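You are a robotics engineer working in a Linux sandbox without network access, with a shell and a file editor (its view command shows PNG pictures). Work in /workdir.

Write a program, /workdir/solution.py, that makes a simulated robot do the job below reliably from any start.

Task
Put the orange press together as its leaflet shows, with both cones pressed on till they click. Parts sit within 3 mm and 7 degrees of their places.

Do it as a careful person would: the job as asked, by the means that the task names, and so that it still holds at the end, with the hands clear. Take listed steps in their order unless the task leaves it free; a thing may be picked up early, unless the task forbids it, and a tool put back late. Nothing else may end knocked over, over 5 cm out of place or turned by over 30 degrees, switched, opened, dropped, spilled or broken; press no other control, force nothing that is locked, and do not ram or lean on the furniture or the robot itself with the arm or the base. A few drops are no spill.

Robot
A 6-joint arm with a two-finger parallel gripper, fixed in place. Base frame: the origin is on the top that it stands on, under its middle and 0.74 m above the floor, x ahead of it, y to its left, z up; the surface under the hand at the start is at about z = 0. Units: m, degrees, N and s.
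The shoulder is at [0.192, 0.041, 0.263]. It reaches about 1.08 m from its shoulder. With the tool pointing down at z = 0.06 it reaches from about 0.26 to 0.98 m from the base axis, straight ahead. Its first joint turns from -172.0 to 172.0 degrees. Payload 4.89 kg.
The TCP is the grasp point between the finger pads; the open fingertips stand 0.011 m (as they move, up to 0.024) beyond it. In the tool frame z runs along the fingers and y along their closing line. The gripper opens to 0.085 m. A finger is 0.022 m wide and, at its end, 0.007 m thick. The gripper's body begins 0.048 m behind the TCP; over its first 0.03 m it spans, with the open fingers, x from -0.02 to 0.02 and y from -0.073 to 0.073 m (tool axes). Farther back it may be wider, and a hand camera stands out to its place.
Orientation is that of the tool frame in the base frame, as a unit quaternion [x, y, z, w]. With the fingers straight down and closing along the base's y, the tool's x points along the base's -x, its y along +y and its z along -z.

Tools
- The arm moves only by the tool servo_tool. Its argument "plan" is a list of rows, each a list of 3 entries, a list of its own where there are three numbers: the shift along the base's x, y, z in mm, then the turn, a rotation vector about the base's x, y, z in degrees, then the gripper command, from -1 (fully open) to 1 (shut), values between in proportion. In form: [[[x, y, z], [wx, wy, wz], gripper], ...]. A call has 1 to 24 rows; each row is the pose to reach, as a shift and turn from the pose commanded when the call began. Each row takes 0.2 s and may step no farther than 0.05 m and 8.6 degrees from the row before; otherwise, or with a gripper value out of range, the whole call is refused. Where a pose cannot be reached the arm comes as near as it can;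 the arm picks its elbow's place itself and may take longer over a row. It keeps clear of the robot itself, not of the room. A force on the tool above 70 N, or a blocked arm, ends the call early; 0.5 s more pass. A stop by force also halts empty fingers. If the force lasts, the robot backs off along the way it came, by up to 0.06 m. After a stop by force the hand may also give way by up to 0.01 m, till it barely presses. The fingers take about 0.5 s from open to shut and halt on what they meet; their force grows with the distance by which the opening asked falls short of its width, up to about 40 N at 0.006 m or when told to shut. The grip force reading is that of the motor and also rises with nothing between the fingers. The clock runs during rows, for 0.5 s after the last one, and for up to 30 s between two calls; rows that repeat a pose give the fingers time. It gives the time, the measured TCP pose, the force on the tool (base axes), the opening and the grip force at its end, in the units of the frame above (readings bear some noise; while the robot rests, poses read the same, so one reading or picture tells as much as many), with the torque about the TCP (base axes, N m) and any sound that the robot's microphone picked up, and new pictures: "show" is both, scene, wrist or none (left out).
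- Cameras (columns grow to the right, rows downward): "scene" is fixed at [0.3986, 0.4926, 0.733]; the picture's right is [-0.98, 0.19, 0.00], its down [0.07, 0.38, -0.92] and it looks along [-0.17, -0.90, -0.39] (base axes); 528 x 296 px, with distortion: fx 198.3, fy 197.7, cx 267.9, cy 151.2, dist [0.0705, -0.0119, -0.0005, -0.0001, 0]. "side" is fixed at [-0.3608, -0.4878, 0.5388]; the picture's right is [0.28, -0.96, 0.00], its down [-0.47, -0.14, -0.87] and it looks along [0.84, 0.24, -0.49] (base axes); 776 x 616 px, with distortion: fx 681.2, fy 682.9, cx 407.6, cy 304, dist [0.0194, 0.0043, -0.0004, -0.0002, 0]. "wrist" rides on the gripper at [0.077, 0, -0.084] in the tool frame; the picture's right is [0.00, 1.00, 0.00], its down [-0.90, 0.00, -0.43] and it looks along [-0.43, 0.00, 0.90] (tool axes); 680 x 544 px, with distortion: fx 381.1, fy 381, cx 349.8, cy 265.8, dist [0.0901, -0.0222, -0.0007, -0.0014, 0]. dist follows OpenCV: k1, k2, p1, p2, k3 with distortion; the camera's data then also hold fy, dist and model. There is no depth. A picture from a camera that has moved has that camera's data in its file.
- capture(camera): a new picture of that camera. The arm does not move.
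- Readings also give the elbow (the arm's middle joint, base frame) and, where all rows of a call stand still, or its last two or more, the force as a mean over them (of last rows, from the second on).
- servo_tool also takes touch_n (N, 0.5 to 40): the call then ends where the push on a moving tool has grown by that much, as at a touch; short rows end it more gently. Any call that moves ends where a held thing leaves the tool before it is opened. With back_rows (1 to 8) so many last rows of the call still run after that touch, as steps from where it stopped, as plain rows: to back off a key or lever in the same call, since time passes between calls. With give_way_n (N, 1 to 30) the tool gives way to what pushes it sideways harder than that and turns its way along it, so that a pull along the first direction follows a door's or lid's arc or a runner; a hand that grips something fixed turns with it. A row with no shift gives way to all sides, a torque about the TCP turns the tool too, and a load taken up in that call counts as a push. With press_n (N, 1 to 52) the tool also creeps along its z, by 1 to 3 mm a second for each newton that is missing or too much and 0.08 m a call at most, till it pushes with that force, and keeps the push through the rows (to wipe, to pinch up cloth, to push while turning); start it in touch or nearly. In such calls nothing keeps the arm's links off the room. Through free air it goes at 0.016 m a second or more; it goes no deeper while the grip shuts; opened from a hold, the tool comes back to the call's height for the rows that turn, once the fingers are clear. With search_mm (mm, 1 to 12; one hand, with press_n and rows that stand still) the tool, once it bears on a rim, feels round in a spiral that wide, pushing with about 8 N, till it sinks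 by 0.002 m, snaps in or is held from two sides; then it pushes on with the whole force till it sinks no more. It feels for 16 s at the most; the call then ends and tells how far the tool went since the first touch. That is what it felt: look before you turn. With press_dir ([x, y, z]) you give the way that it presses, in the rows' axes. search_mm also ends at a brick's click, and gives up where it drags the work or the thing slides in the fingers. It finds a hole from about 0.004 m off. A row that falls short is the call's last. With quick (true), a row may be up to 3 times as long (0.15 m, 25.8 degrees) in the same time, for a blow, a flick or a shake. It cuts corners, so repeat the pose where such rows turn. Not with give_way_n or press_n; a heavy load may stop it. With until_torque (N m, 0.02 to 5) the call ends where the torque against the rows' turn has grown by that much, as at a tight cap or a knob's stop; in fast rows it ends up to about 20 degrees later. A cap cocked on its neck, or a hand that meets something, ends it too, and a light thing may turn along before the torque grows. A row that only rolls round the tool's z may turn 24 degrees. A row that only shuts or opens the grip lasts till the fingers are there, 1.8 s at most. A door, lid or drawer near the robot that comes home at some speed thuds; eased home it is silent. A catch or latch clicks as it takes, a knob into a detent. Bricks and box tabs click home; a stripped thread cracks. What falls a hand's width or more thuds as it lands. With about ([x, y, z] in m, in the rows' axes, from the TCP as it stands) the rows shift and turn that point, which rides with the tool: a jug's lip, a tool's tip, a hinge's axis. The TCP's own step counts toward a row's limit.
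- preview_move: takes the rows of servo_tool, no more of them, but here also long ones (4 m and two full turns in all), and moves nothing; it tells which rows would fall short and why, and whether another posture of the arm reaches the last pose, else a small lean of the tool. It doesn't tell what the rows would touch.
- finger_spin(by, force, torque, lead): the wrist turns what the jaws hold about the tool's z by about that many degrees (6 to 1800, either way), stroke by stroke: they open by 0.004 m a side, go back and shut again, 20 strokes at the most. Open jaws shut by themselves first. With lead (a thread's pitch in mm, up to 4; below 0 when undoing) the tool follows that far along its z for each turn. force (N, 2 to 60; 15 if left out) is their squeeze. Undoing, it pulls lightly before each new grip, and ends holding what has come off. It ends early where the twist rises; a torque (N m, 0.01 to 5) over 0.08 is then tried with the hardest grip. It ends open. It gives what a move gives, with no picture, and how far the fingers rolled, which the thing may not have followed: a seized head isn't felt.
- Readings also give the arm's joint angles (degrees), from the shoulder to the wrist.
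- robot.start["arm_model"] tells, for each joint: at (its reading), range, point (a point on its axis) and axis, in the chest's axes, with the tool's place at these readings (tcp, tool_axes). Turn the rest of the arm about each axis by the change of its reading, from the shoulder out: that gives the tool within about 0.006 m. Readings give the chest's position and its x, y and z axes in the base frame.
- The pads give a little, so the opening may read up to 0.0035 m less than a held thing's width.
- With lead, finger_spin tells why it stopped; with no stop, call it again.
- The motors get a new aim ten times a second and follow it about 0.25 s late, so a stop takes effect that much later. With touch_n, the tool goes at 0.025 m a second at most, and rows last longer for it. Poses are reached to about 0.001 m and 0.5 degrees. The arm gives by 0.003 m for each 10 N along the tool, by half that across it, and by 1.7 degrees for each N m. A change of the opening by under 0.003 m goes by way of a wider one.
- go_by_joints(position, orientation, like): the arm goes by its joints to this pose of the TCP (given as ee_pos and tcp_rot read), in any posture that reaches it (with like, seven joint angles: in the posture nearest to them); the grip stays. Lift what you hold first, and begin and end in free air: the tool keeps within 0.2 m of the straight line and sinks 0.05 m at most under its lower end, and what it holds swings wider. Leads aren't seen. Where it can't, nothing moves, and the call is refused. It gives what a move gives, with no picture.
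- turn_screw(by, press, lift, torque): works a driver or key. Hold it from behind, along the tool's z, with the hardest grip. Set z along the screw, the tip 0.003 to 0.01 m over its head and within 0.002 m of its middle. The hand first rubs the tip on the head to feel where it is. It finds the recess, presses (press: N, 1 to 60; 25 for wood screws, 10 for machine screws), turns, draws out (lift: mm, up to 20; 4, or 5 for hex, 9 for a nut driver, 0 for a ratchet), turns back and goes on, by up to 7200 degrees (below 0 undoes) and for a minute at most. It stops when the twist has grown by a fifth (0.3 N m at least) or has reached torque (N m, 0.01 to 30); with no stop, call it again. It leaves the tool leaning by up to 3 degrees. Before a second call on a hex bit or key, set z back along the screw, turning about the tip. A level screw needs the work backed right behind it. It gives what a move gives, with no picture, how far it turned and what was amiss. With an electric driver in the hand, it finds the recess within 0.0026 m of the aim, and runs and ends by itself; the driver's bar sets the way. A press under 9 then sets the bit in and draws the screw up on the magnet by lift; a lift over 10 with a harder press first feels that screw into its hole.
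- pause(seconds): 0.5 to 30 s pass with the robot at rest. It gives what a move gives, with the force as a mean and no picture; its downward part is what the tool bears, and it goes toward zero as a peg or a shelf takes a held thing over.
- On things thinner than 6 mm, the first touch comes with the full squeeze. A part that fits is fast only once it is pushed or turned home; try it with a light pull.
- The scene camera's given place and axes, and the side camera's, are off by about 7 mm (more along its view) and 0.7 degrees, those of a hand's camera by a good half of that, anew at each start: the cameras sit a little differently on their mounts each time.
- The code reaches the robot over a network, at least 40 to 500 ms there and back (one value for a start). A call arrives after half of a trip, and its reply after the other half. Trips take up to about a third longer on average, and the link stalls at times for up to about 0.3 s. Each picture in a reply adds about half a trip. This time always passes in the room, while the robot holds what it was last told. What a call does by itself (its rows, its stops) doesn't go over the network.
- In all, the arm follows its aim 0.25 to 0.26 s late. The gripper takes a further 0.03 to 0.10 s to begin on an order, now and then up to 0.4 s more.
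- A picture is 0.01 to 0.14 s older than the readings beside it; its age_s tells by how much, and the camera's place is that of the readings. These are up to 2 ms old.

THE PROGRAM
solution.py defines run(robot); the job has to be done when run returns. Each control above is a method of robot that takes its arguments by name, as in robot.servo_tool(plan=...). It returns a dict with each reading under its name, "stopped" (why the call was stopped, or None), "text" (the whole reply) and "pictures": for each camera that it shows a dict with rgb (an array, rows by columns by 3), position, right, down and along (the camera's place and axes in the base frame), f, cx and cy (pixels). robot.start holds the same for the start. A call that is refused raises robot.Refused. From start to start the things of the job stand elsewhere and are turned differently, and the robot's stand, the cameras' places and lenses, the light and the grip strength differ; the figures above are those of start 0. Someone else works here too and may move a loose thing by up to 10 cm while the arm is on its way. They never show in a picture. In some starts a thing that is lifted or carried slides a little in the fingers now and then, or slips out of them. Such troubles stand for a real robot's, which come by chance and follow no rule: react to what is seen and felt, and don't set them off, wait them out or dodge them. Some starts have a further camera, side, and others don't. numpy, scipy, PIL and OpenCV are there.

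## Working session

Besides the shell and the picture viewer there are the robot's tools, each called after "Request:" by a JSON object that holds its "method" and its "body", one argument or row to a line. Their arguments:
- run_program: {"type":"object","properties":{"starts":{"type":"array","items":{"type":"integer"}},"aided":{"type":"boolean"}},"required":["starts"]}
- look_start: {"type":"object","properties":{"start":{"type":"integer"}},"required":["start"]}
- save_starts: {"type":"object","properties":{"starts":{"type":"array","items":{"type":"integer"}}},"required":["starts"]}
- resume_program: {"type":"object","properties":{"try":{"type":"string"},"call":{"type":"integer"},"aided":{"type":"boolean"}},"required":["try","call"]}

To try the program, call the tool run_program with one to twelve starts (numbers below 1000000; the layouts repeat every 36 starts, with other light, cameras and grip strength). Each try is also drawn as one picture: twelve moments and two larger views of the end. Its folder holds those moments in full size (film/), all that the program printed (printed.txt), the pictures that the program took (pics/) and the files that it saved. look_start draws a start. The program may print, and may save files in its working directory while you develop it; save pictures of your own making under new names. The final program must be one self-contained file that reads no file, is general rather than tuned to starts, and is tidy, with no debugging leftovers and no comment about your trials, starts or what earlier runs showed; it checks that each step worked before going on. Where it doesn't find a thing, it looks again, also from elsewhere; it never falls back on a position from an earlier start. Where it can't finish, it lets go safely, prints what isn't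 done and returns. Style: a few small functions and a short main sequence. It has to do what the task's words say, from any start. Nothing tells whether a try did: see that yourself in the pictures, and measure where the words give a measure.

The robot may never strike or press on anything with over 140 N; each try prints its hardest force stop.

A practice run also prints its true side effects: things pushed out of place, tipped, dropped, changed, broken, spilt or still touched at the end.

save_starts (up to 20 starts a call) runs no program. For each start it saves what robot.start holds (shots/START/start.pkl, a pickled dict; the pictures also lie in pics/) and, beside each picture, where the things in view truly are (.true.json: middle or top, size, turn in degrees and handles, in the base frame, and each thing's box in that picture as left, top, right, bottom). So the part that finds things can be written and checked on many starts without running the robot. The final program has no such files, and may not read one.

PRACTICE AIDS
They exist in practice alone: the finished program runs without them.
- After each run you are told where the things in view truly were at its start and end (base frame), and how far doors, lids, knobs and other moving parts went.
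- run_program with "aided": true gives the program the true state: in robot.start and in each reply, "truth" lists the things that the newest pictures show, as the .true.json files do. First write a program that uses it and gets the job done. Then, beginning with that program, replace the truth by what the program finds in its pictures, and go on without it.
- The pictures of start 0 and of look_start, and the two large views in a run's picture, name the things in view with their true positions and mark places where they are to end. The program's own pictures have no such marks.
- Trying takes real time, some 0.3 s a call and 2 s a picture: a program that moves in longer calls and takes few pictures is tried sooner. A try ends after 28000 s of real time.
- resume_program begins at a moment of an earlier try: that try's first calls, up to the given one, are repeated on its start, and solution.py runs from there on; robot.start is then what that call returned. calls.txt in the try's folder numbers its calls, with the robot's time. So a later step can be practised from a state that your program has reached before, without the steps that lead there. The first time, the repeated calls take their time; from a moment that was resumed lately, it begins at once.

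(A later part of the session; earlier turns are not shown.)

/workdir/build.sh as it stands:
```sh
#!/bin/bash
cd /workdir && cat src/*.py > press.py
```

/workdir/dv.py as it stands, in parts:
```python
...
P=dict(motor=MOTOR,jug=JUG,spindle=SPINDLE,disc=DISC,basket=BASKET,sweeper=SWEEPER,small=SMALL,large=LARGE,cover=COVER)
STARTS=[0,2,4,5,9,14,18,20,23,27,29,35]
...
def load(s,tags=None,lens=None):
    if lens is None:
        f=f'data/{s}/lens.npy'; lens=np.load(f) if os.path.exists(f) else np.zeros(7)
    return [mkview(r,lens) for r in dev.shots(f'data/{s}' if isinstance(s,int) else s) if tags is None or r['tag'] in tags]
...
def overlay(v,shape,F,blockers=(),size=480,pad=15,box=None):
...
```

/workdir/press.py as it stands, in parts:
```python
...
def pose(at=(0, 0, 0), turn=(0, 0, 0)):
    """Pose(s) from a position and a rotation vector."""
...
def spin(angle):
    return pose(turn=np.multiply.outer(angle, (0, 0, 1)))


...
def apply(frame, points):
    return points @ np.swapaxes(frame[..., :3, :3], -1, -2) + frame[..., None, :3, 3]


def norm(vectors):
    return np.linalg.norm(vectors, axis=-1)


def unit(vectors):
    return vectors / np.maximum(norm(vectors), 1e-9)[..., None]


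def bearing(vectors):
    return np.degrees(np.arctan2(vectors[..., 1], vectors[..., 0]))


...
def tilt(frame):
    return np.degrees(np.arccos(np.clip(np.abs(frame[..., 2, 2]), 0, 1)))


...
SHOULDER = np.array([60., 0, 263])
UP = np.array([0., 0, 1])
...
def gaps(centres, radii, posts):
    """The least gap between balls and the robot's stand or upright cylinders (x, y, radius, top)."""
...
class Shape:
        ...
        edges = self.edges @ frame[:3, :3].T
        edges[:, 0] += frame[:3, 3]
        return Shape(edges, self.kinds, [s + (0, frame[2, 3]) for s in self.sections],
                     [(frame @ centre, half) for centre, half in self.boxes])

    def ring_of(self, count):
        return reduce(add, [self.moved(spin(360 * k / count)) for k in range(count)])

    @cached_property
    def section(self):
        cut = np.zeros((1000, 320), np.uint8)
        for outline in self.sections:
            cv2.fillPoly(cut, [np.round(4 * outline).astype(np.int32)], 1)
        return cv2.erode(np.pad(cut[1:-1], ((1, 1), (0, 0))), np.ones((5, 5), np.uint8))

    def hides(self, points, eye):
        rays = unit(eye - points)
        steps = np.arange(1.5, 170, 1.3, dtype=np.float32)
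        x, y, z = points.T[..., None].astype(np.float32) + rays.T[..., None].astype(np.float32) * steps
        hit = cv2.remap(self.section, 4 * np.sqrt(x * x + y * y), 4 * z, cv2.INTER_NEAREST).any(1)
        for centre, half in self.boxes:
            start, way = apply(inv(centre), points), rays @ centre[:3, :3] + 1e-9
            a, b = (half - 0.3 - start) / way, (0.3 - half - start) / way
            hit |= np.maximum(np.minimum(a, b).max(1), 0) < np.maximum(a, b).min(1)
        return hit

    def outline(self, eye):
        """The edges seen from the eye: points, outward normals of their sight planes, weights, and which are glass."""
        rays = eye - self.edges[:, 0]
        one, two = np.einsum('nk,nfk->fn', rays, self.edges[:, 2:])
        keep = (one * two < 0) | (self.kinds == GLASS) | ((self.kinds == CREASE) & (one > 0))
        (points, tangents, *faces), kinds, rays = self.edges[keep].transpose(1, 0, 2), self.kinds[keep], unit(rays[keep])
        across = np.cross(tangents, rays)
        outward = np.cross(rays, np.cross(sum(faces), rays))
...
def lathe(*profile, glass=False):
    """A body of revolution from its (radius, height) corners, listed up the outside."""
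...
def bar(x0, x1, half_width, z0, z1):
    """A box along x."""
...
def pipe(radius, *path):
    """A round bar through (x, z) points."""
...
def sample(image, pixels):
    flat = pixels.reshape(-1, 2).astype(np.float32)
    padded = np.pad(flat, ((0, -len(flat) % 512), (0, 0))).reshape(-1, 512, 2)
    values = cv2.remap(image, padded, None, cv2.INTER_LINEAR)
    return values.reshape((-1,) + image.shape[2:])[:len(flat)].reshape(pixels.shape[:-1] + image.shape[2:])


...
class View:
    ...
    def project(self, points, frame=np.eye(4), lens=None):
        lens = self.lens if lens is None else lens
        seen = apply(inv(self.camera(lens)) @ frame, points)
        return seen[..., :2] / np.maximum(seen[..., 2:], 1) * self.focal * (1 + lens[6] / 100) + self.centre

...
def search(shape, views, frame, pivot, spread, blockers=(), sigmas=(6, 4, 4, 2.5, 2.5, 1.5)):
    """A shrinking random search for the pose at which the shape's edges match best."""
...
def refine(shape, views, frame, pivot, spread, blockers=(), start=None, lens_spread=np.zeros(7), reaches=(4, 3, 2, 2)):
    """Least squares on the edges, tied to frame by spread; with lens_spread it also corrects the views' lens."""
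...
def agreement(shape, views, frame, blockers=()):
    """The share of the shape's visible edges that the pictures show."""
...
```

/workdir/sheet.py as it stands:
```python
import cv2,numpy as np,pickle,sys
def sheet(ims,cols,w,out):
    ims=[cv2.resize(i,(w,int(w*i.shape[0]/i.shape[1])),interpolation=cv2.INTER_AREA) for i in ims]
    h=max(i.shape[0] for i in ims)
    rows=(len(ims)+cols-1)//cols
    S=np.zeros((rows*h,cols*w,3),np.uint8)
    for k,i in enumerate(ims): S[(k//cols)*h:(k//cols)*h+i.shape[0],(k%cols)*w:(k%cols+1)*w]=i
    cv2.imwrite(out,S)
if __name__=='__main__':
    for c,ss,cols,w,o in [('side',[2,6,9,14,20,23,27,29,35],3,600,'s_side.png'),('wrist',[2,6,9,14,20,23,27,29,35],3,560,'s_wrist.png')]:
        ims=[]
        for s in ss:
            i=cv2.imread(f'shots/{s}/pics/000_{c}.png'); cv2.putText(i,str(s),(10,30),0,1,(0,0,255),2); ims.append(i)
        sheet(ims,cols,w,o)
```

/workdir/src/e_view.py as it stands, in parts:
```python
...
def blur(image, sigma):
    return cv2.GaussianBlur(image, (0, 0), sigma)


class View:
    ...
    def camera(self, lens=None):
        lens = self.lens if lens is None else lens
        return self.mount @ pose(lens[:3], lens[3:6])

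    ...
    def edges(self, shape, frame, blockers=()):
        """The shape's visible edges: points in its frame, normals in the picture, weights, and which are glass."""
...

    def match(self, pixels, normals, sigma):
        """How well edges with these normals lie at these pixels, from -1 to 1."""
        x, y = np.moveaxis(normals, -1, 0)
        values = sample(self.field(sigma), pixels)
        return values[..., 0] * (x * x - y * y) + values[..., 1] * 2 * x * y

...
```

```bash
cd /workdir && python3 - <<'E'
s=open('dims.py').read()
import re
s=re.sub(r'motor=".*"','motor="lathe((0, 0), ({a=70.7}, 0), ({a}, {b=12}), ({c=66.2}, {d=68}), ({e=56}, {d}), ({e}, 80), (0, 80)) + lathe((0, {j=3}), ({k=71}, {j}), ({k}, {l=12}), (0, {l}), glass=True) + bar(-{f=7.4}, {f}, {f}, 80, 80) + bar(55, {g=65.5}, {h=8.7}, {d}, {i=74})"',s)
open('dims.py','w').write(s)
E
export OMP_NUM_THREADS=1 OPENBLAS_NUM_THREADS=1; python3 dims.py | grep -E '^(motor|basket)'
cat > t4.py <<'E'
from dv import *
fits=pickle.load(open('fits.pkl','rb'))
pt=dict(motor=[(30,0,80),(-30,0,80)],jug=[(40,0,16),(-40,0,16),(0,40,16),(0,-40,16)],spindle=[(0,0,50),(0,0,75)],disc=[(35,0,3),(0,35,3)],basket=[(0,23,3),(23,0,3),(-66,0,27),(66,0,27)],sweeper=[(10,0,26),(40,0,10)],small=[(0,0,20),(0,0,30)],large=[(0,0,20),(0,0,35)],cover=[(0,0,80),(0,0,85)])
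R={n:[] for n in P}
for s in STARTS:
    V=load(s)
    for v in V:
        for n in P:
            if (v.tag=='scan' or v.tag==n) and not (s==14 and n=='jug'):
                uv=v.project(np.array(pt[n],float),fits[s,n][0]); ok=sample(v.free,uv)>.99
                for c in np.log(sample(v.image,uv[ok])) if ok.any() else []: R[n].append([c[0]-c[1],c[1]-c[2],c.mean()])
for n in P: print(n,len(R[n]),*[np.percentile(np.array(R[n])[:,k],[3,15,50,85,97]) for k in range(3)])
E
python3 t4.py
```

```text
motor lathe((0, 0), (70.8, 0), (70.8, 17.2), (66.3, 67.8), (56.2, 67.8), (56.2, 80), (0, 80)) + lathe((0, 5.7), (70.9, 5.7), (70.9, 13.9), (0, 13.9), glass=True) + bar(-7.5, 7.5, 7.5, 80, 80) + bar(55, 65.7, 8.8, 67.8, 73.3)
basket lathe((55, 0), (59.0, 0), (64, 23.2), (73.9, 23.2), (73.9, 38.2), (69.9, 38.2), (69.9, 26.5), (62.7, 26.5), (55.6, 3.2), (55, 3.2)) + lathe((27, 3.2), (19.8, 3.2), (19.8, 0), (27, 0))
motor 166 [-0.12 -0.08 -0.01  0.05  0.08] [-0.17 -0.09  0.01  0.09  0.15] [-1.38 -1.26 -1.06 -0.8  -0.61]
jug 192 [-0.06 -0.03 -0.01  0.02  0.08] [-0.05 -0.03 -0.01  0.03  0.17] [-0.77 -0.13  0.1   0.28  0.38]
spindle 114 [-0.1  -0.06 -0.    0.08  0.14] [-0.09 -0.03  0.04  0.15  0.28] [-1.67 -1.37 -1.16 -0.92 -0.82]
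disc 95 [-0.7  -0.65 -0.59 -0.47 -0.42] [0.93 1.11 1.52 1.75 1.97] [-1.05 -0.94 -0.79 -0.63 -0.55]
basket 252 [0.43 0.48 0.56 0.62 0.68] [0.92 1.15 1.55 1.78 1.92] [-1.23 -1.09 -0.79 -0.61 -0.55]
sweeper 101 [-0.13 -0.04  0.04  0.11  0.15] [-0.16 -0.03  0.11  0.22  0.37] [-1.84 -1.56 -1.25 -1.02 -0.84]
small 113 [0.07 0.09 0.12 0.14 0.15] [1.06 1.29 1.59 1.93 2.04] [-0.67 -0.51 -0.28 -0.12 -0.02]
large 94 [-0.06 -0.05 -0.03 -0.01 -0.  ] [-0.15 -0.07 -0.04  0.    0.01] [0.11 0.18 0.39 0.58 0.79]
cover 106 [0.42 0.49 0.51 0.55 0.57] [0.44 1.   1.57 1.83 1.91] [-0.76 -0.68 -0.52 -0.18  0.14]
```

```bash
cd /workdir && cat > src/d_parts.py <<'E'


# ---------------------------------------------------------------- the parts

@dataclass(eq=False)
class Part:
    name: str
    radius: float
    height: float
    seat: float         # height of its underside in the finished press
    period: float       # the turn after which it looks the same; 0 if it is round
    patch: tuple        # a colour, and the radius and height of a ring that has it
    shape: Shape


MOTOR = Part('motor', 71, 80, 0, 360, ('dark', 35, 80),
             lathe((0, 0), (70.8, 0), (70.8, 17), (66.3, 67.8), (56.2, 67.8), (56.2, 80), (0, 80))
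             + lathe((0, 5.7), (70.9, 5.7), (70.9, 13.9), (0, 13.9), glass=True)
             + bar(-7.5, 7.5, 7.5, 80, 80) + bar(55, 65.7, 8.8, 67.8, 73.5))
JUG = Part('jug', 72, 72, 68, 360, ('pale', 40, 16),
           lathe((58, 0), (64.2, 0), (64.8, 16.2), (18.1, 16.2), (18.1, 44.2), (13.6, 44.2), (13.6, 66), (10.3, 66), (10.3, 0))
           + lathe((64.8, 16.2), (71.1, 72), (67.2, 72), (61.4, 16.2), (50, 16.2), glass=True)
           + pipe(5.5, (68, 63), (90.5, 63), (99, 57), (99, 34), (90.5, 24.7), (66, 24.7)))
SPINDLE = Part('spindle', 13, 96, 68, 90, ('dark', 2, 55),
               lathe((0, 12), (8.3, 12), (8.3, 67.5), (4.4, 67.5), (4.4, 93), (3, 96), (0, 96)) + bar(-5.5, 5.5, 5.5, 67.5, 80))
DISC = Part('pulp disc', 58, 21, 112, 30, ('green', 17, 15),
            lathe((53.1, 0), (58.3, 0), (58.3, 3), (53.1, 3), (53.1, 0))
            + lathe((18.6, 0), (18.6, 20.8), (14.1, 20.8), (14.1, 0)) + bar(17, 54, 4.5, 0, 3).ring_of(12))
BASKET = Part('basket', 74, 39, 117, 0, ('orange', 66, 27),
              lathe((55, 0), (59, 0), (64, 23.2), (73.9, 23.2), (73.9, 38.2), (69.8, 38.2), (69.8, 26.5), (62.7, 26.5),
                    (55.5, 3.2), (55, 3.2)) + lathe((27, 3.2), (19.8, 3.2), (19.8, 0), (27, 0)))
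SWEEPER = Part('sweeper', 52, 26, 124, 90, ('dark', 8, 22),
               lathe((0, 12.3), (14, 12.3), (14, 26.3), (0, 26.3)) + bar(-6, 6, 6, 26.3, 26.3)
               + (bar(13, 30, 2.4, 11.3, 16.4) + bar(24.2, 52.2, 2, 0, 15.1)).ring_of(4))
SMALL = Part('small cone', 29, 41, 151, 0, ('yellow', 14, 14),
             lathe((0, 0), (29.2, 0), (29.2, 2.3), (21.1, 2.3), (21.1, 14.6), (17.3, 24), (11.9, 32), (6.6, 38), (3, 40.8), (0, 41.5)))
LARGE = Part('large cone', 29, 51, 154, 0, ('white', 14, 24),
             lathe((0, 0), (29.2, 0), (29.2, 13.7), (25.8, 22), (20.1, 33), (12.4, 43), (7.4, 48.2), (3, 50.4), (0, 51)))
COVER = Part('cover', 69, 89, 144, 0, ('orange', 4, 80),
             lathe((0, 69), (12.4, 69), (12.4, 86.4), (10.9, 89), (0, 89))
             + lathe((60, 0), (68.8, 0), (68.8, 39.8), (47, 68.1), (13, 68.1), glass=True))
PARTS = [JUG, SPINDLE, DISC, BASKET, SWEEPER, SMALL, LARGE, COVER]
E
python3 - <<'E'
s=open('/workdir/src/e_view.py').read()
s=s.replace('''    def match(self''','''    @cached_property
    def colours(self):
        red, green, blue = np.moveaxis(np.log(self.image), -1, 0)
        warm, vivid, light = red - green, green - blue, (red + green + blue) / 3
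        plain = (np.abs(warm) < 0.22) & (vivid < 0.5)
        masks = dict(dark=plain & (light < -0.5), pale=plain & (light > -0.4), white=plain & (light > 0),
                     green=(warm < -0.25) & (vivid > 0.5), orange=(warm > 0.3) & (vivid > 0.4),
                     yellow=(np.abs(warm - 0.08) < 0.2) & (vivid > 0.7))
        return {name: mask.astype(np.uint8) for name, mask in masks.items()}

    def tinted(self, part, frames):
        """The share of the part's patch that has its colour, and the share that is in sight."""
        colour, radius, height = part.patch
        pixels = self.project(apply(spin(np.arange(0, 360, 45)), np.array([[radius, 0, height]]))[:, 0], frames)
        free = sample(self.free, pixels)
        return (sample(self.colours[colour], pixels) * free).sum(-1) / (free.sum(-1) + 0.01), free.mean(-1)

    def match(self''')
open('/workdir/src/e_view.py','w').write(s)
E
cat > src/g_find.py <<'E'


# ---------------------------------------------------------------- finding the parts

GRID = 5


def sweep(part, view, places):
    """Per place: how well the part, standing there, matches the view, and how much of it is in sight."""
    eye = view.camera()[:3, 3]
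    frames = pose(places)
    tint, sight = view.tinted(part, frames)
    score, rings = np.zeros(len(places)), norm((places - eye)[:, :2]) // 50
    for ring in np.unique(rings[tint * sight > 0.3]):
        here = np.flatnonzero((rings == ring) & (tint * sight > 0.3))
        for yaw in range(0, 90, 10) if part is SWEEPER else [0]:
            points, normals, weights, _ = part.shape.outline(spin(-yaw)[:3, :3] @ (50 * ring + 25, 0, eye[2] - 4))
            some = np.linspace(0, len(points) - 1, 70).astype(int)
            turned = frames[here] @ spin(bearing(eye - places[here]) + yaw)
            across = unit(normals[some] @ np.swapaxes(turned[:, :3, :3], 1, 2) @ view.camera()[:3, :2])
            pixels = view.project(points[some], turned)
            seen = sample(view.free, pixels) @ weights[some] + 0.1 * weights[some].sum()
            score[here] = np.maximum(score[here], view.match(pixels, across, 2.5) @ weights[some] / seen * tint[here])
    return score, sight * 500 / np.maximum(norm(places - eye), 300)


def candidates(part, views, near=SHOULDER, within=1120, count=4):
    """The places on the table, best first, where the views suggest that the part stands."""
    steps = np.arange(-within, within + 1, GRID)
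    x, y = np.meshgrid(steps + near[0], steps + near[1])
    places = np.dstack([x, y, 0 * x + 4])
    inside = (np.hypot(x - near[0], y - near[1]) < within) & (gaps(places[..., None, :], 0, []) > 5) & (x > -250)
    total, weight = np.zeros(x.shape), np.full(x.shape, 0.4)
    for view in views:
        here = inside & (sample(cv2.dilate(view.free, np.ones((41, 41))), view.project(places + UP * part.patch[2])) > 0)
        score, sight = np.zeros((2,) + x.shape)
        if here.any():
            score[here], sight[here] = sweep(part, view, places[here])
        total += cv2.dilate(score * sight, np.ones((3, 3)))
        weight += sight
    total, found = blur(total / weight, 0.7), []
    while len(found) < count and total.max() > 0.08:
        best = np.unravel_index(np.argmax(total), x.shape)
        found.append((total[best], places[best]))
        total[norm(places - places[best]) < 30] = 0
    return found
E
./build.sh; cat > t5.py <<'E'
from dv import *
import sys
fits=pickle.load(open('fits.pkl','rb'))
for s in map(int,sys.argv[1:]):
    V=load(s,['scan']); out=[]; t=time.time()
    for n,p in P.items():
        c=candidates(p,V); T=fits[s,n][0][:2,3] if (s,n)!=(14,'jug') else np.array([748,-258])
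        d=[norm(q[:2]-T) for _,q in c]; k=[i for i in range(len(d)) if d[i]<20]
        o=[c[i][0] for i in range(len(d)) if d[i]>=20]
        out.append(f"{n[:3]} "+(f"{'!' if k[0] else ''}{c[k[0]][0]:.2f}/{max(o+[0]):.2f} {d[k[0]]:2.0f}" if k else 'MISS'))
    print(s,' | '.join(out),round(time.time()-t),flush=True)
E
export OMP_NUM_THREADS=1 OPENBLAS_NUM_THREADS=1; python3 t5.py 0 2 4 5 9 14 > o1.txt & python3 t5.py 18 20 23 27 29 35 > o2.txt; wait; cat o1.txt o2.txt
```

```text
0 mot 0.51/0.22  1 | jug MISS | spi !0.39/0.55  1 | dis 0.38/0.14  4 | bas 0.57/0.12  3 | swe !0.27/0.43  4 | sma 0.58/0.00  4 | lar 0.54/0.42  8 | cov !0.35/0.48  1 17
2 mot 0.53/0.18  4 | jug 0.41/0.36  2 | spi !0.40/0.47  2 | dis 0.40/0.15  5 | bas 0.58/0.13  2 | swe !0.31/0.47  5 | sma 0.64/0.10  0 | lar 0.54/0.41  6 | cov !0.43/0.46  5 19
4 mot 0.59/0.23  1 | jug !0.31/0.32  6 | spi 0.40/0.27  3 | dis 0.33/0.21  6 | bas 0.53/0.12  1 | swe 0.39/0.32  5 | sma 0.56/0.00  2 | lar !0.54/0.59  6 | cov !0.48/0.49  4 18
5 mot 0.51/0.18  3 | jug 0.33/0.28  6 | spi !0.41/0.45  2 | dis 0.40/0.17  5 | bas 0.60/0.17  3 | swe !0.34/0.48  5 | sma 0.62/0.11  2 | lar !0.54/0.57  5 | cov 0.49/0.42  1 18
9 mot 0.59/0.27  7 | jug 0.38/0.32  1 | spi !0.42/0.53  3 | dis 0.39/0.15  2 | bas 0.61/0.14  1 | swe !0.35/0.56  5 | sma 0.64/0.10  1 | lar 0.62/0.58  5 | cov 0.51/0.30  1 19
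14 mot 0.55/0.22  1 | jug !0.33/0.35  3 | spi 0.36/0.27  2 | dis 0.34/0.17  2 | bas 0.57/0.11  1 | swe 0.39/0.16  1 | sma 0.64/0.00  1 | lar 0.60/0.42  7 | cov !0.47/0.48  4 23
18 mot 0.52/0.23  1 | jug !0.32/0.35  2 | spi !0.39/0.75  0 | dis 0.39/0.15  9 | bas 0.62/0.11  2 | swe !0.36/0.47  6 | sma 0.61/0.15  3 | lar !0.56/0.57  9 | cov !0.48/0.56  0 16
20 mot 0.56/0.23  4 | jug 0.33/0.27  6 | spi 0.40/0.26  2 | dis 0.44/0.17 11 | bas 0.59/0.10  6 | swe 0.34/0.15  2 | sma 0.57/0.11  2 | lar 0.59/0.50  9 | cov !0.44/0.57  2 18
23 mot 0.55/0.25  2 | jug !0.30/0.39  5 | spi !0.43/0.43  3 | dis 0.36/0.17  1 | bas 0.60/0.11  3 | swe 0.33/0.17  2 | sma 0.65/0.10  1 | lar 0.54/0.45  9 | cov !0.48/0.53  6 18
27 mot 0.53/0.20  2 | jug MISS | spi 0.45/0.31  0 | dis 0.41/0.17  4 | bas 0.55/0.09  2 | swe 0.36/0.15  2 | sma 0.61/0.09  1 | lar !0.45/0.59  7 | cov !0.38/0.50  2 17
29 mot 0.44/0.21  1 | jug 0.31/0.29  6 | spi !0.43/0.47  4 | dis 0.34/0.09  3 | bas 0.53/0.17  4 | swe 0.42/0.19  2 | sma 0.52/0.00  3 | lar 0.54/0.37  3 | cov 0.44/0.37  4 19
35 mot 0.54/0.21  3 | jug 0.33/0.29  5 | spi 0.43/0.36  2 | dis 0.42/0.18  4 | bas 0.59/0.11  4 | swe 0.38/0.13  2 | sma 0.62/0.09  3 | lar 0.60/0.48  5 | cov 0.49/0.44  1 22
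```

```bash
cd /workdir && python3 - <<'E'
s=open('/workdir/src/e_view.py').read()
a=s.index('    def tinted'); b=s.index('    def match(self')
s=s[:a]+'''    def tinted(self, part, frames):
        """How far the part's patch has its colour and differs from what is around it, and the share in sight."""
        colour, inner, outer, height = part.patch
        circle = spin(np.arange(0, 360, 45))[:, :3, 0]
        patch, around = (self.project(circle * radius + UP * height, frames) for radius in (inner, outer))
        free = sample(self.free, patch)
        tint = (sample(self.colours[colour], patch) * free).sum(-1) / (free.sum(-1) + 0.01)
        if outer:
            contrast = norm(np.log((sample(self.image, around) + 1e-3) / (np.median(sample(self.image, patch), -2, keepdims=True) + 1e-3)))
            tint = tint * np.clip(1.4 * np.clip(contrast / (0.2 if colour == 'white' else 0.7), 0, 1).mean(-1) - 0.3, 0, 1)
        return tint, free.mean(-1)

'''+s[b:]
open('/workdir/src/e_view.py','w').write(s)
s=open('/workdir/src/d_parts.py').read()
for a,b in [("'dark', 35, 80","'dark', 35, 72, 80"),("'pale', 40, 16","'pale', 40, 0, 16"),("'dark', 2, 55","'dark', 2, 28, 60"),("'green', 17, 15","'green', 17, 0, 15"),("'orange', 66, 27","'orange', 66, 0, 27"),("'dark', 8, 22","'dark', 8, 60, 20"),("'yellow', 14, 14","'yellow', 14, 0, 14"),("'white', 14, 24","'white', 14, 42, 22"),("'orange', 4, 80","'orange', 4, 28, 80")]: s=s.replace(a,b)
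s=s.replace("# a colour, and the radius and height of a ring that has it","# a colour, the radii of a ring that has it and of one that hasn't, and their height")
open('/workdir/src/d_parts.py','w').write(s)
s=open('/workdir/src/g_find.py').read()
s=s.replace("def candidates(part, views, near","def candidates(part, views, posts, near").replace("(gaps(places[..., None, :], 0, []) > 5) & (x > -250)","(x > -250)\n    inside &= gaps(places[..., None, :], 0.6 * part.radius, posts) > 0").replace("part.patch[2]","part.patch[-1]").replace("found.append((total[best], places[best]))","found.append(places[best])")
s+='''

def middle(part, frame):
    return frame @ pose(UP * part.height / 2)


def best_yaw(part, views, frame, blockers=()):
    """The frame turned about its axis so that the part's edges match best."""
    if not part.period:
        return frame
    turns = frame @ spin(np.arange(0, part.period, 6 if part.period > 30 else 3))
    scores = np.zeros(len(turns))
    for view, (k, turn) in product(views, enumerate(turns)):
        points, normals, weights, _ = view.edges(part.shape, turn, blockers)
        if len(points):
            scores[k] += view.match(view.project(points, turn), normals, 2.5) @ weights
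    return turns[np.argmax(scores)]


def quality(part, views, frame, blockers=()):
    tints = np.array([view.tinted(part, frame) for view in views])
    return agreement(part.shape, views, frame, blockers) * min(1, 1.25 * tints.prod(1).sum() / (tints[:, 1].sum() + 0.01))


def locate(part, views, place):
    """The pose of a part that stands on the table near the place, and how well it fits the views."""
    frame = pose(place)
    views = sorted(views, key=lambda v: norm(v.camera()[:3, 3] - place) / (v.tinted(part, frame)[1] + 0.01))[:3]
    views = [v for v in views if v.tinted(part, frame)[1] > 0.3] or views[:1]
    lean = 0 if part in (MOTOR, SPINDLE) else 1
    spread = np.array([6, 6, 3, 5 * lean, 5 * lean, 6 * (part.period > 0)])
    if part.period in (30, 90):
        frame = best_yaw(part, views, frame)
    frame = search(part.shape, views, frame, pose(place + UP * part.height / 2), spread)
    frame = best_yaw(part, views, frame)
    pivot = pose(middle(part, frame)[:3, 3])
    start = search(part.shape, views, frame, pivot, spread / 2, sigmas=(2.5, 2.5, 1.5))
    frame = refine(part.shape, views, frame, pivot, spread, start=start)
    return frame, quality(part, views, frame)


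def post(part, frame):
    """Upright cylinders (x, y, radius, top) that hold the part."""
    centre = middle(part, frame)[:3, 3]
    lean = np.sin(np.radians(tilt(frame)))
    top = centre[2] + part.height / 2 + part.radius * lean
    body = [(*centre[:2], part.radius + part.height / 2 * lean, top)]
    return body + [(*apply(frame, np.array([[88., 0, 40]]))[0, :2], 18, top)] * (part is JUG)
'''
open('/workdir/src/g_find.py','w').write(s)
E
./build.sh; cat > t5.py <<'E'
from dv import *
import sys
fits=pickle.load(open('fits.pkl','rb')); ims=[]
for s in map(int,sys.argv[2:]):
    V=load(s,['scan']); out=[]; t=time.time(); posts=[]
    for n in 'motor basket disc small cover sweeper spindle jug large'.split():
        p=P[n]; c=candidates(p,V,posts,count=3); T=fits[s,n][0][:2,3] if (s,n)!=(14,'jug') else np.array([748,-258])
        r=[locate(p,V,q) for q in c]; d=[norm(f[:2,3]-T) for f,q in r]; k=[i for i in range(len(d)) if d[i]<20]
        o=[r[i][1] for i in range(len(d)) if d[i]>=20]
        out.append(f"{n[:3]} "+(f"#{k[0]}{'!' if max(o+[0])>r[k[0]][1] else ''} {r[k[0]][1]:.2f}/{max(o+[0]):.2f} {d[k[0]]:2.0f}" if k else 'MISS'))
        best=max(r,key=lambda x:x[1]); posts+=post(p,best[0])
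        for (f,q),dd in zip(r,d):
            if dd>20 and (not k or q>0.85*r[k[0]][1]):
                v=max(V,key=lambda v:np.prod(v.tinted(p,f))); im=overlay(v,p.shape,f,size=240,pad=30); cv2.putText(im,f'{s} {n} {q:.2f}',(3,14),0,.5,(0,0,255)); ims.append(im)
    print(s,' | '.join(out),round(time.time()-t),flush=True)
pickle.dump(ims,open(sys.argv[1],'wb'))
E
cat > both.sh <<'E'
export OMP_NUM_THREADS=1 OPENBLAS_NUM_THREADS=1; python3 $1 i1.pkl 0 2 4 5 9 14 > o1.txt 2>&1 & python3 $1 i2.pkl 18 20 23 27 29 35 > o2.txt 2>&1; wait; cat o1.txt o2.txt
python3 -c "
import pickle; from sheet import sheet
ims=pickle.load(open('i1.pkl','rb'))+pickle.load(open('i2.pkl','rb'))
if ims: sheet(ims[:32],min(8,1920//ims[0].shape[1]),ims[0].shape[1],'a.png')
print(len(ims))"
E
bash both.sh t5.py
```

```text
0 mot #0 0.55/0.00  0 | bas #0 0.57/0.13  0 | dis #0 0.44/0.00  2 | sma #0 0.58/0.00  0 | cov #0 0.39/0.06  0 | swe #1 0.43/0.09  1 | spi MISS | jug MISS | lar #0 0.53/0.09  5 46
2 mot #0 0.50/0.00  1 | bas #0 0.54/0.09  0 | dis #0 0.40/0.00  2 | sma #0 0.52/0.11  1 | cov #0 0.43/0.14  0 | swe MISS | spi MISS | jug #2 0.36/0.09  1 | lar #1 0.58/0.18  2 52
4 mot #0 0.55/0.00  1 | bas #0 0.55/0.13  0 | dis #0 0.43/0.00  1 | sma #0 0.54/0.00  1 | cov #0 0.41/0.00  0 | swe #1 0.49/0.06  0 | spi MISS | jug MISS | lar #1 0.53/0.13  1 48
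5 mot #0 0.56/0.00  0 | bas #0 0.39/0.14  1 | dis #0 0.46/0.00  3 | sma #0 0.54/0.10  1 | cov #0 0.49/0.22  0 | swe #2 0.52/0.15  1 | spi #2 0.47/0.05  0 | jug MISS | lar #0 0.54/0.06  8 53
9 mot #0 0.58/0.00  0 | bas #0 0.53/0.00  1 | dis #0 0.50/0.00  1 | sma #0 0.60/0.05  0 | cov #0 0.42/0.00  1 | swe #1 0.51/0.15  1 | spi MISS | jug #2 0.43/0.11  1 | lar #0 0.63/0.12  1 45
14 mot #0 0.56/0.00  0 | bas #0 0.56/0.16  1 | dis #0 0.43/0.00  0 | sma #0 0.55/0.00  0 | cov #0 0.43/0.00  0 | swe #2 0.49/0.06  1 | spi MISS | jug MISS | lar #1 0.66/0.12  1 44
18 mot #0 0.55/0.00  1 | bas #0 0.53/0.11  0 | dis #0 0.45/0.00  2 | sma #0 0.55/0.43  0 | cov #0 0.47/0.00  0 | swe #2 0.48/0.17  2 | spi #2 0.48/0.26  1 | jug MISS | lar #0 0.45/0.11  6 45
20 mot #0 0.53/0.00  0 | bas #0 0.51/0.00  0 | dis #0 0.39/0.00  5 | sma #0 0.43/0.13  0 | cov #0 0.39/0.22  1 | swe #2 0.45/0.06  1 | spi #2 0.42/0.07  0 | jug MISS | lar #2 0.61/0.10  1 51
23 mot #0 0.55/0.00  0 | bas #0 0.54/0.08  0 | dis #0 0.47/0.00  2 | sma #0 0.53/0.06  0 | cov #0 0.49/0.00  0 | swe #2 0.45/0.12  2 | spi MISS | jug MISS | lar #0 0.47/0.19  2 47
27 mot #0 0.53/0.00  0 | bas #0 0.52/0.09  0 | dis #0 0.41/0.00  1 | sma #0 0.52/0.02  1 | cov #0 0.41/0.19  0 | swe #0 0.48/0.10  0 | spi #0 0.47/0.00  0 | jug MISS | lar #0 0.53/0.21  8 51
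29 mot #0 0.54/0.00  1 | bas #0 0.51/0.16  2 | dis #0 0.52/0.10  1 | sma #0 0.51/0.00  3 | cov #0 0.51/0.11  3 | swe #1 0.53/0.13  1 | spi #1 0.44/0.43  1 | jug MISS | lar MISS 45
35 mot #0 0.58/0.00  0 | bas #0 0.55/0.10  0 | dis #0 0.46/0.00  1 | sma #0 0.60/0.03  0 | cov #0 0.53/0.00  1 | swe #0 0.53/0.19  0 | spi #2 0.44/0.00  0 | jug MISS | lar #0 0.63/0.08  1 45
56
```

View /workdir/a.png

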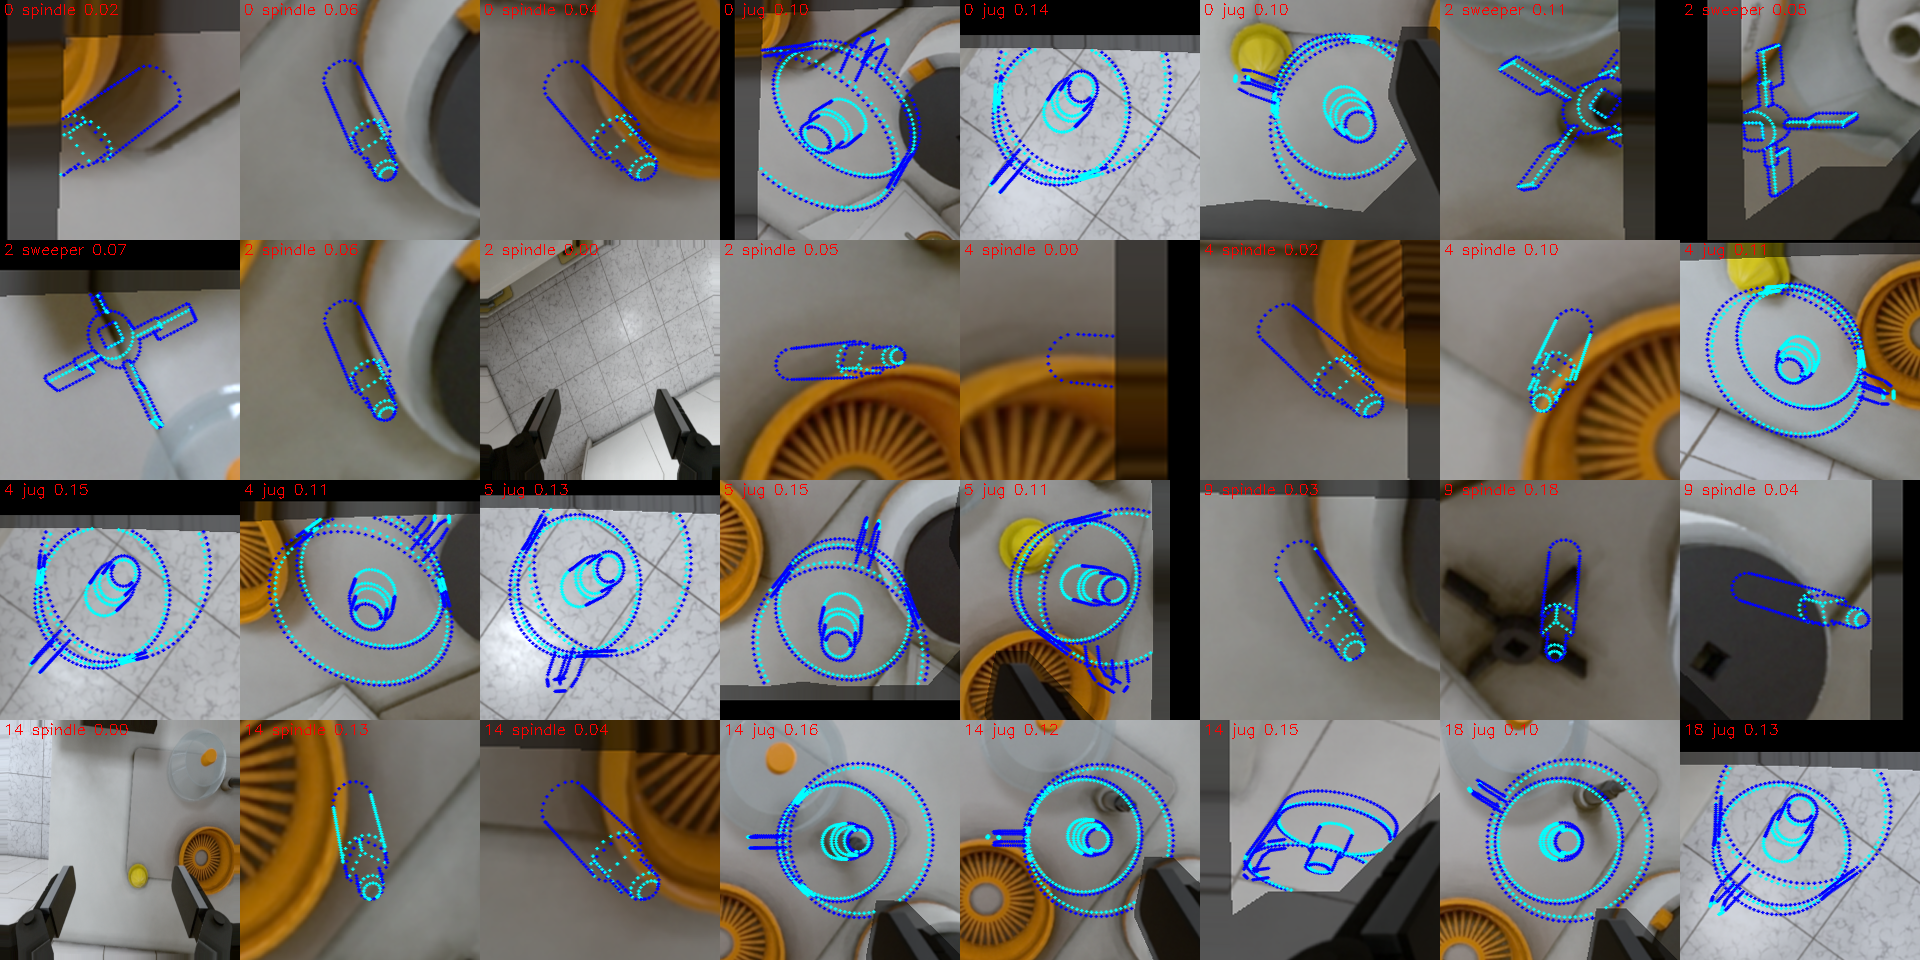

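```bash
cd /workdir && sed -i 's/total += cv2.dilate(score \* sight, np.ones((3, 3)))/total += cv2.dilate(score, np.ones((3, 3))) * sight/' src/g_find.py && ./build.sh && sed -i 's/q>0.85\*r/q>0.55*r/' t5.py && bash both.sh t5.py
```

```text
0 mot #0 0.55/0.00  0 | bas #0 0.57/0.00  0 | dis #0 0.44/0.00  2 | sma #0 0.57/0.00  0 | cov #0 0.39/0.06  0 | swe #0 0.43/0.13  1 | spi #0 0.45/0.06  0 | jug #0 0.43/0.19  1 | lar #0 0.53/0.00  5 42
2 mot #0 0.50/0.00  1 | bas #0 0.54/0.09  0 | dis #0 0.40/0.00  2 | sma #0 0.52/0.11  1 | cov #0 0.43/0.16  0 | swe #0 0.46/0.19  1 | spi #0 0.43/0.11  0 | jug #0 0.36/0.22  1 | lar #0 0.58/0.32  2 45
4 mot #0 0.55/0.00  1 | bas #0 0.55/0.12  0 | dis #0 0.43/0.00  1 | sma #0 0.54/0.00  1 | cov #0 0.41/0.00  0 | swe #0 0.49/0.07  0 | spi #0 0.47/0.23  0 | jug #0 0.42/0.21  1 | lar #0 0.53/0.29  1 33
5 mot #0 0.56/0.00  0 | bas #0 0.58/0.05  1 | dis #0 0.46/0.00  3 | sma #0 0.54/0.10  1 | cov #0 0.49/0.18  0 | swe #0 0.52/0.11  1 | spi #0 0.47/0.21  0 | jug #0 0.45/0.24  0 | lar #0 0.54/0.35  8 44
9 mot #0 0.58/0.00  0 | bas #0 0.53/0.00  1 | dis #0 0.50/0.00  1 | sma #0 0.60/0.05  0 | cov #0 0.42/0.00  1 | swe #0 0.51/0.16  1 | spi #0 0.47/0.22  0 | jug #0 0.43/0.35  1 | lar #0 0.63/0.16  1 47
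14 mot #0 0.56/0.00  0 | bas #0 0.56/0.16  1 | dis #0 0.43/0.00  0 | sma #0 0.55/0.00  0 | cov #0 0.43/0.00  0 | swe #0 0.50/0.16  1 | spi #0 0.46/0.20  0 | jug #0 0.43/0.18  1 | lar #0 0.66/0.26  1 46
18 mot #0 0.55/0.00  1 | bas #0 0.53/0.11  0 | dis #0 0.45/0.00  2 | sma #0 0.55/0.06  0 | cov #0 0.47/0.00  0 | swe #0 0.48/0.17  2 | spi #0 0.48/0.00  1 | jug #0 0.45/0.19  1 | lar #0 0.45/0.22  7 41
20 mot #0 0.53/0.00  0 | bas #0 0.51/0.00  0 | dis #0 0.43/0.00  2 | sma #0 0.43/0.13  0 | cov #0 0.39/0.22  1 | swe #0 0.45/0.17  1 | spi #0 0.42/0.12  0 | jug #0 0.39/0.29  1 | lar #0 0.61/0.30  1 43
23 mot #0 0.55/0.00  0 | bas #0 0.54/0.08  0 | dis #0 0.47/0.00  2 | sma #0 0.53/0.06  0 | cov #0 0.49/0.00  0 | swe #0 0.45/0.21  2 | spi #0 0.44/0.12  0 | jug #0 0.43/0.20  1 | lar #0 0.47/0.23  2 34
27 mot #0 0.53/0.00  0 | bas #0 0.52/0.09  0 | dis #0 0.41/0.00  1 | sma #0 0.52/0.02  1 | cov #0 0.41/0.19  0 | swe #0 0.48/0.11  0 | spi #0 0.47/0.19  0 | jug #0 0.40/0.24  2 | lar #0 0.53/0.24  8 39
29 mot #0 0.54/0.00  1 | bas #0 0.51/0.16  2 | dis #0 0.52/0.08  1 | sma #0 0.51/0.00  3 | cov #0 0.51/0.07  3 | swe #0 0.53/0.15  1 | spi #0! 0.44/0.45  1 | jug #0 0.35/0.14  5 | lar #0 0.62/0.28  1 45
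35 mot #0 0.58/0.00  0 | bas #0 0.55/0.10  0 | dis #0 0.46/0.00  1 | sma #0 0.60/0.03  0 | cov #0 0.53/0.19  1 | swe #0 0.53/0.23  0 | spi #0 0.44/0.31  0 | jug #0 0.51/0.24  0 | lar #0 0.63/0.33  1 47
12
```

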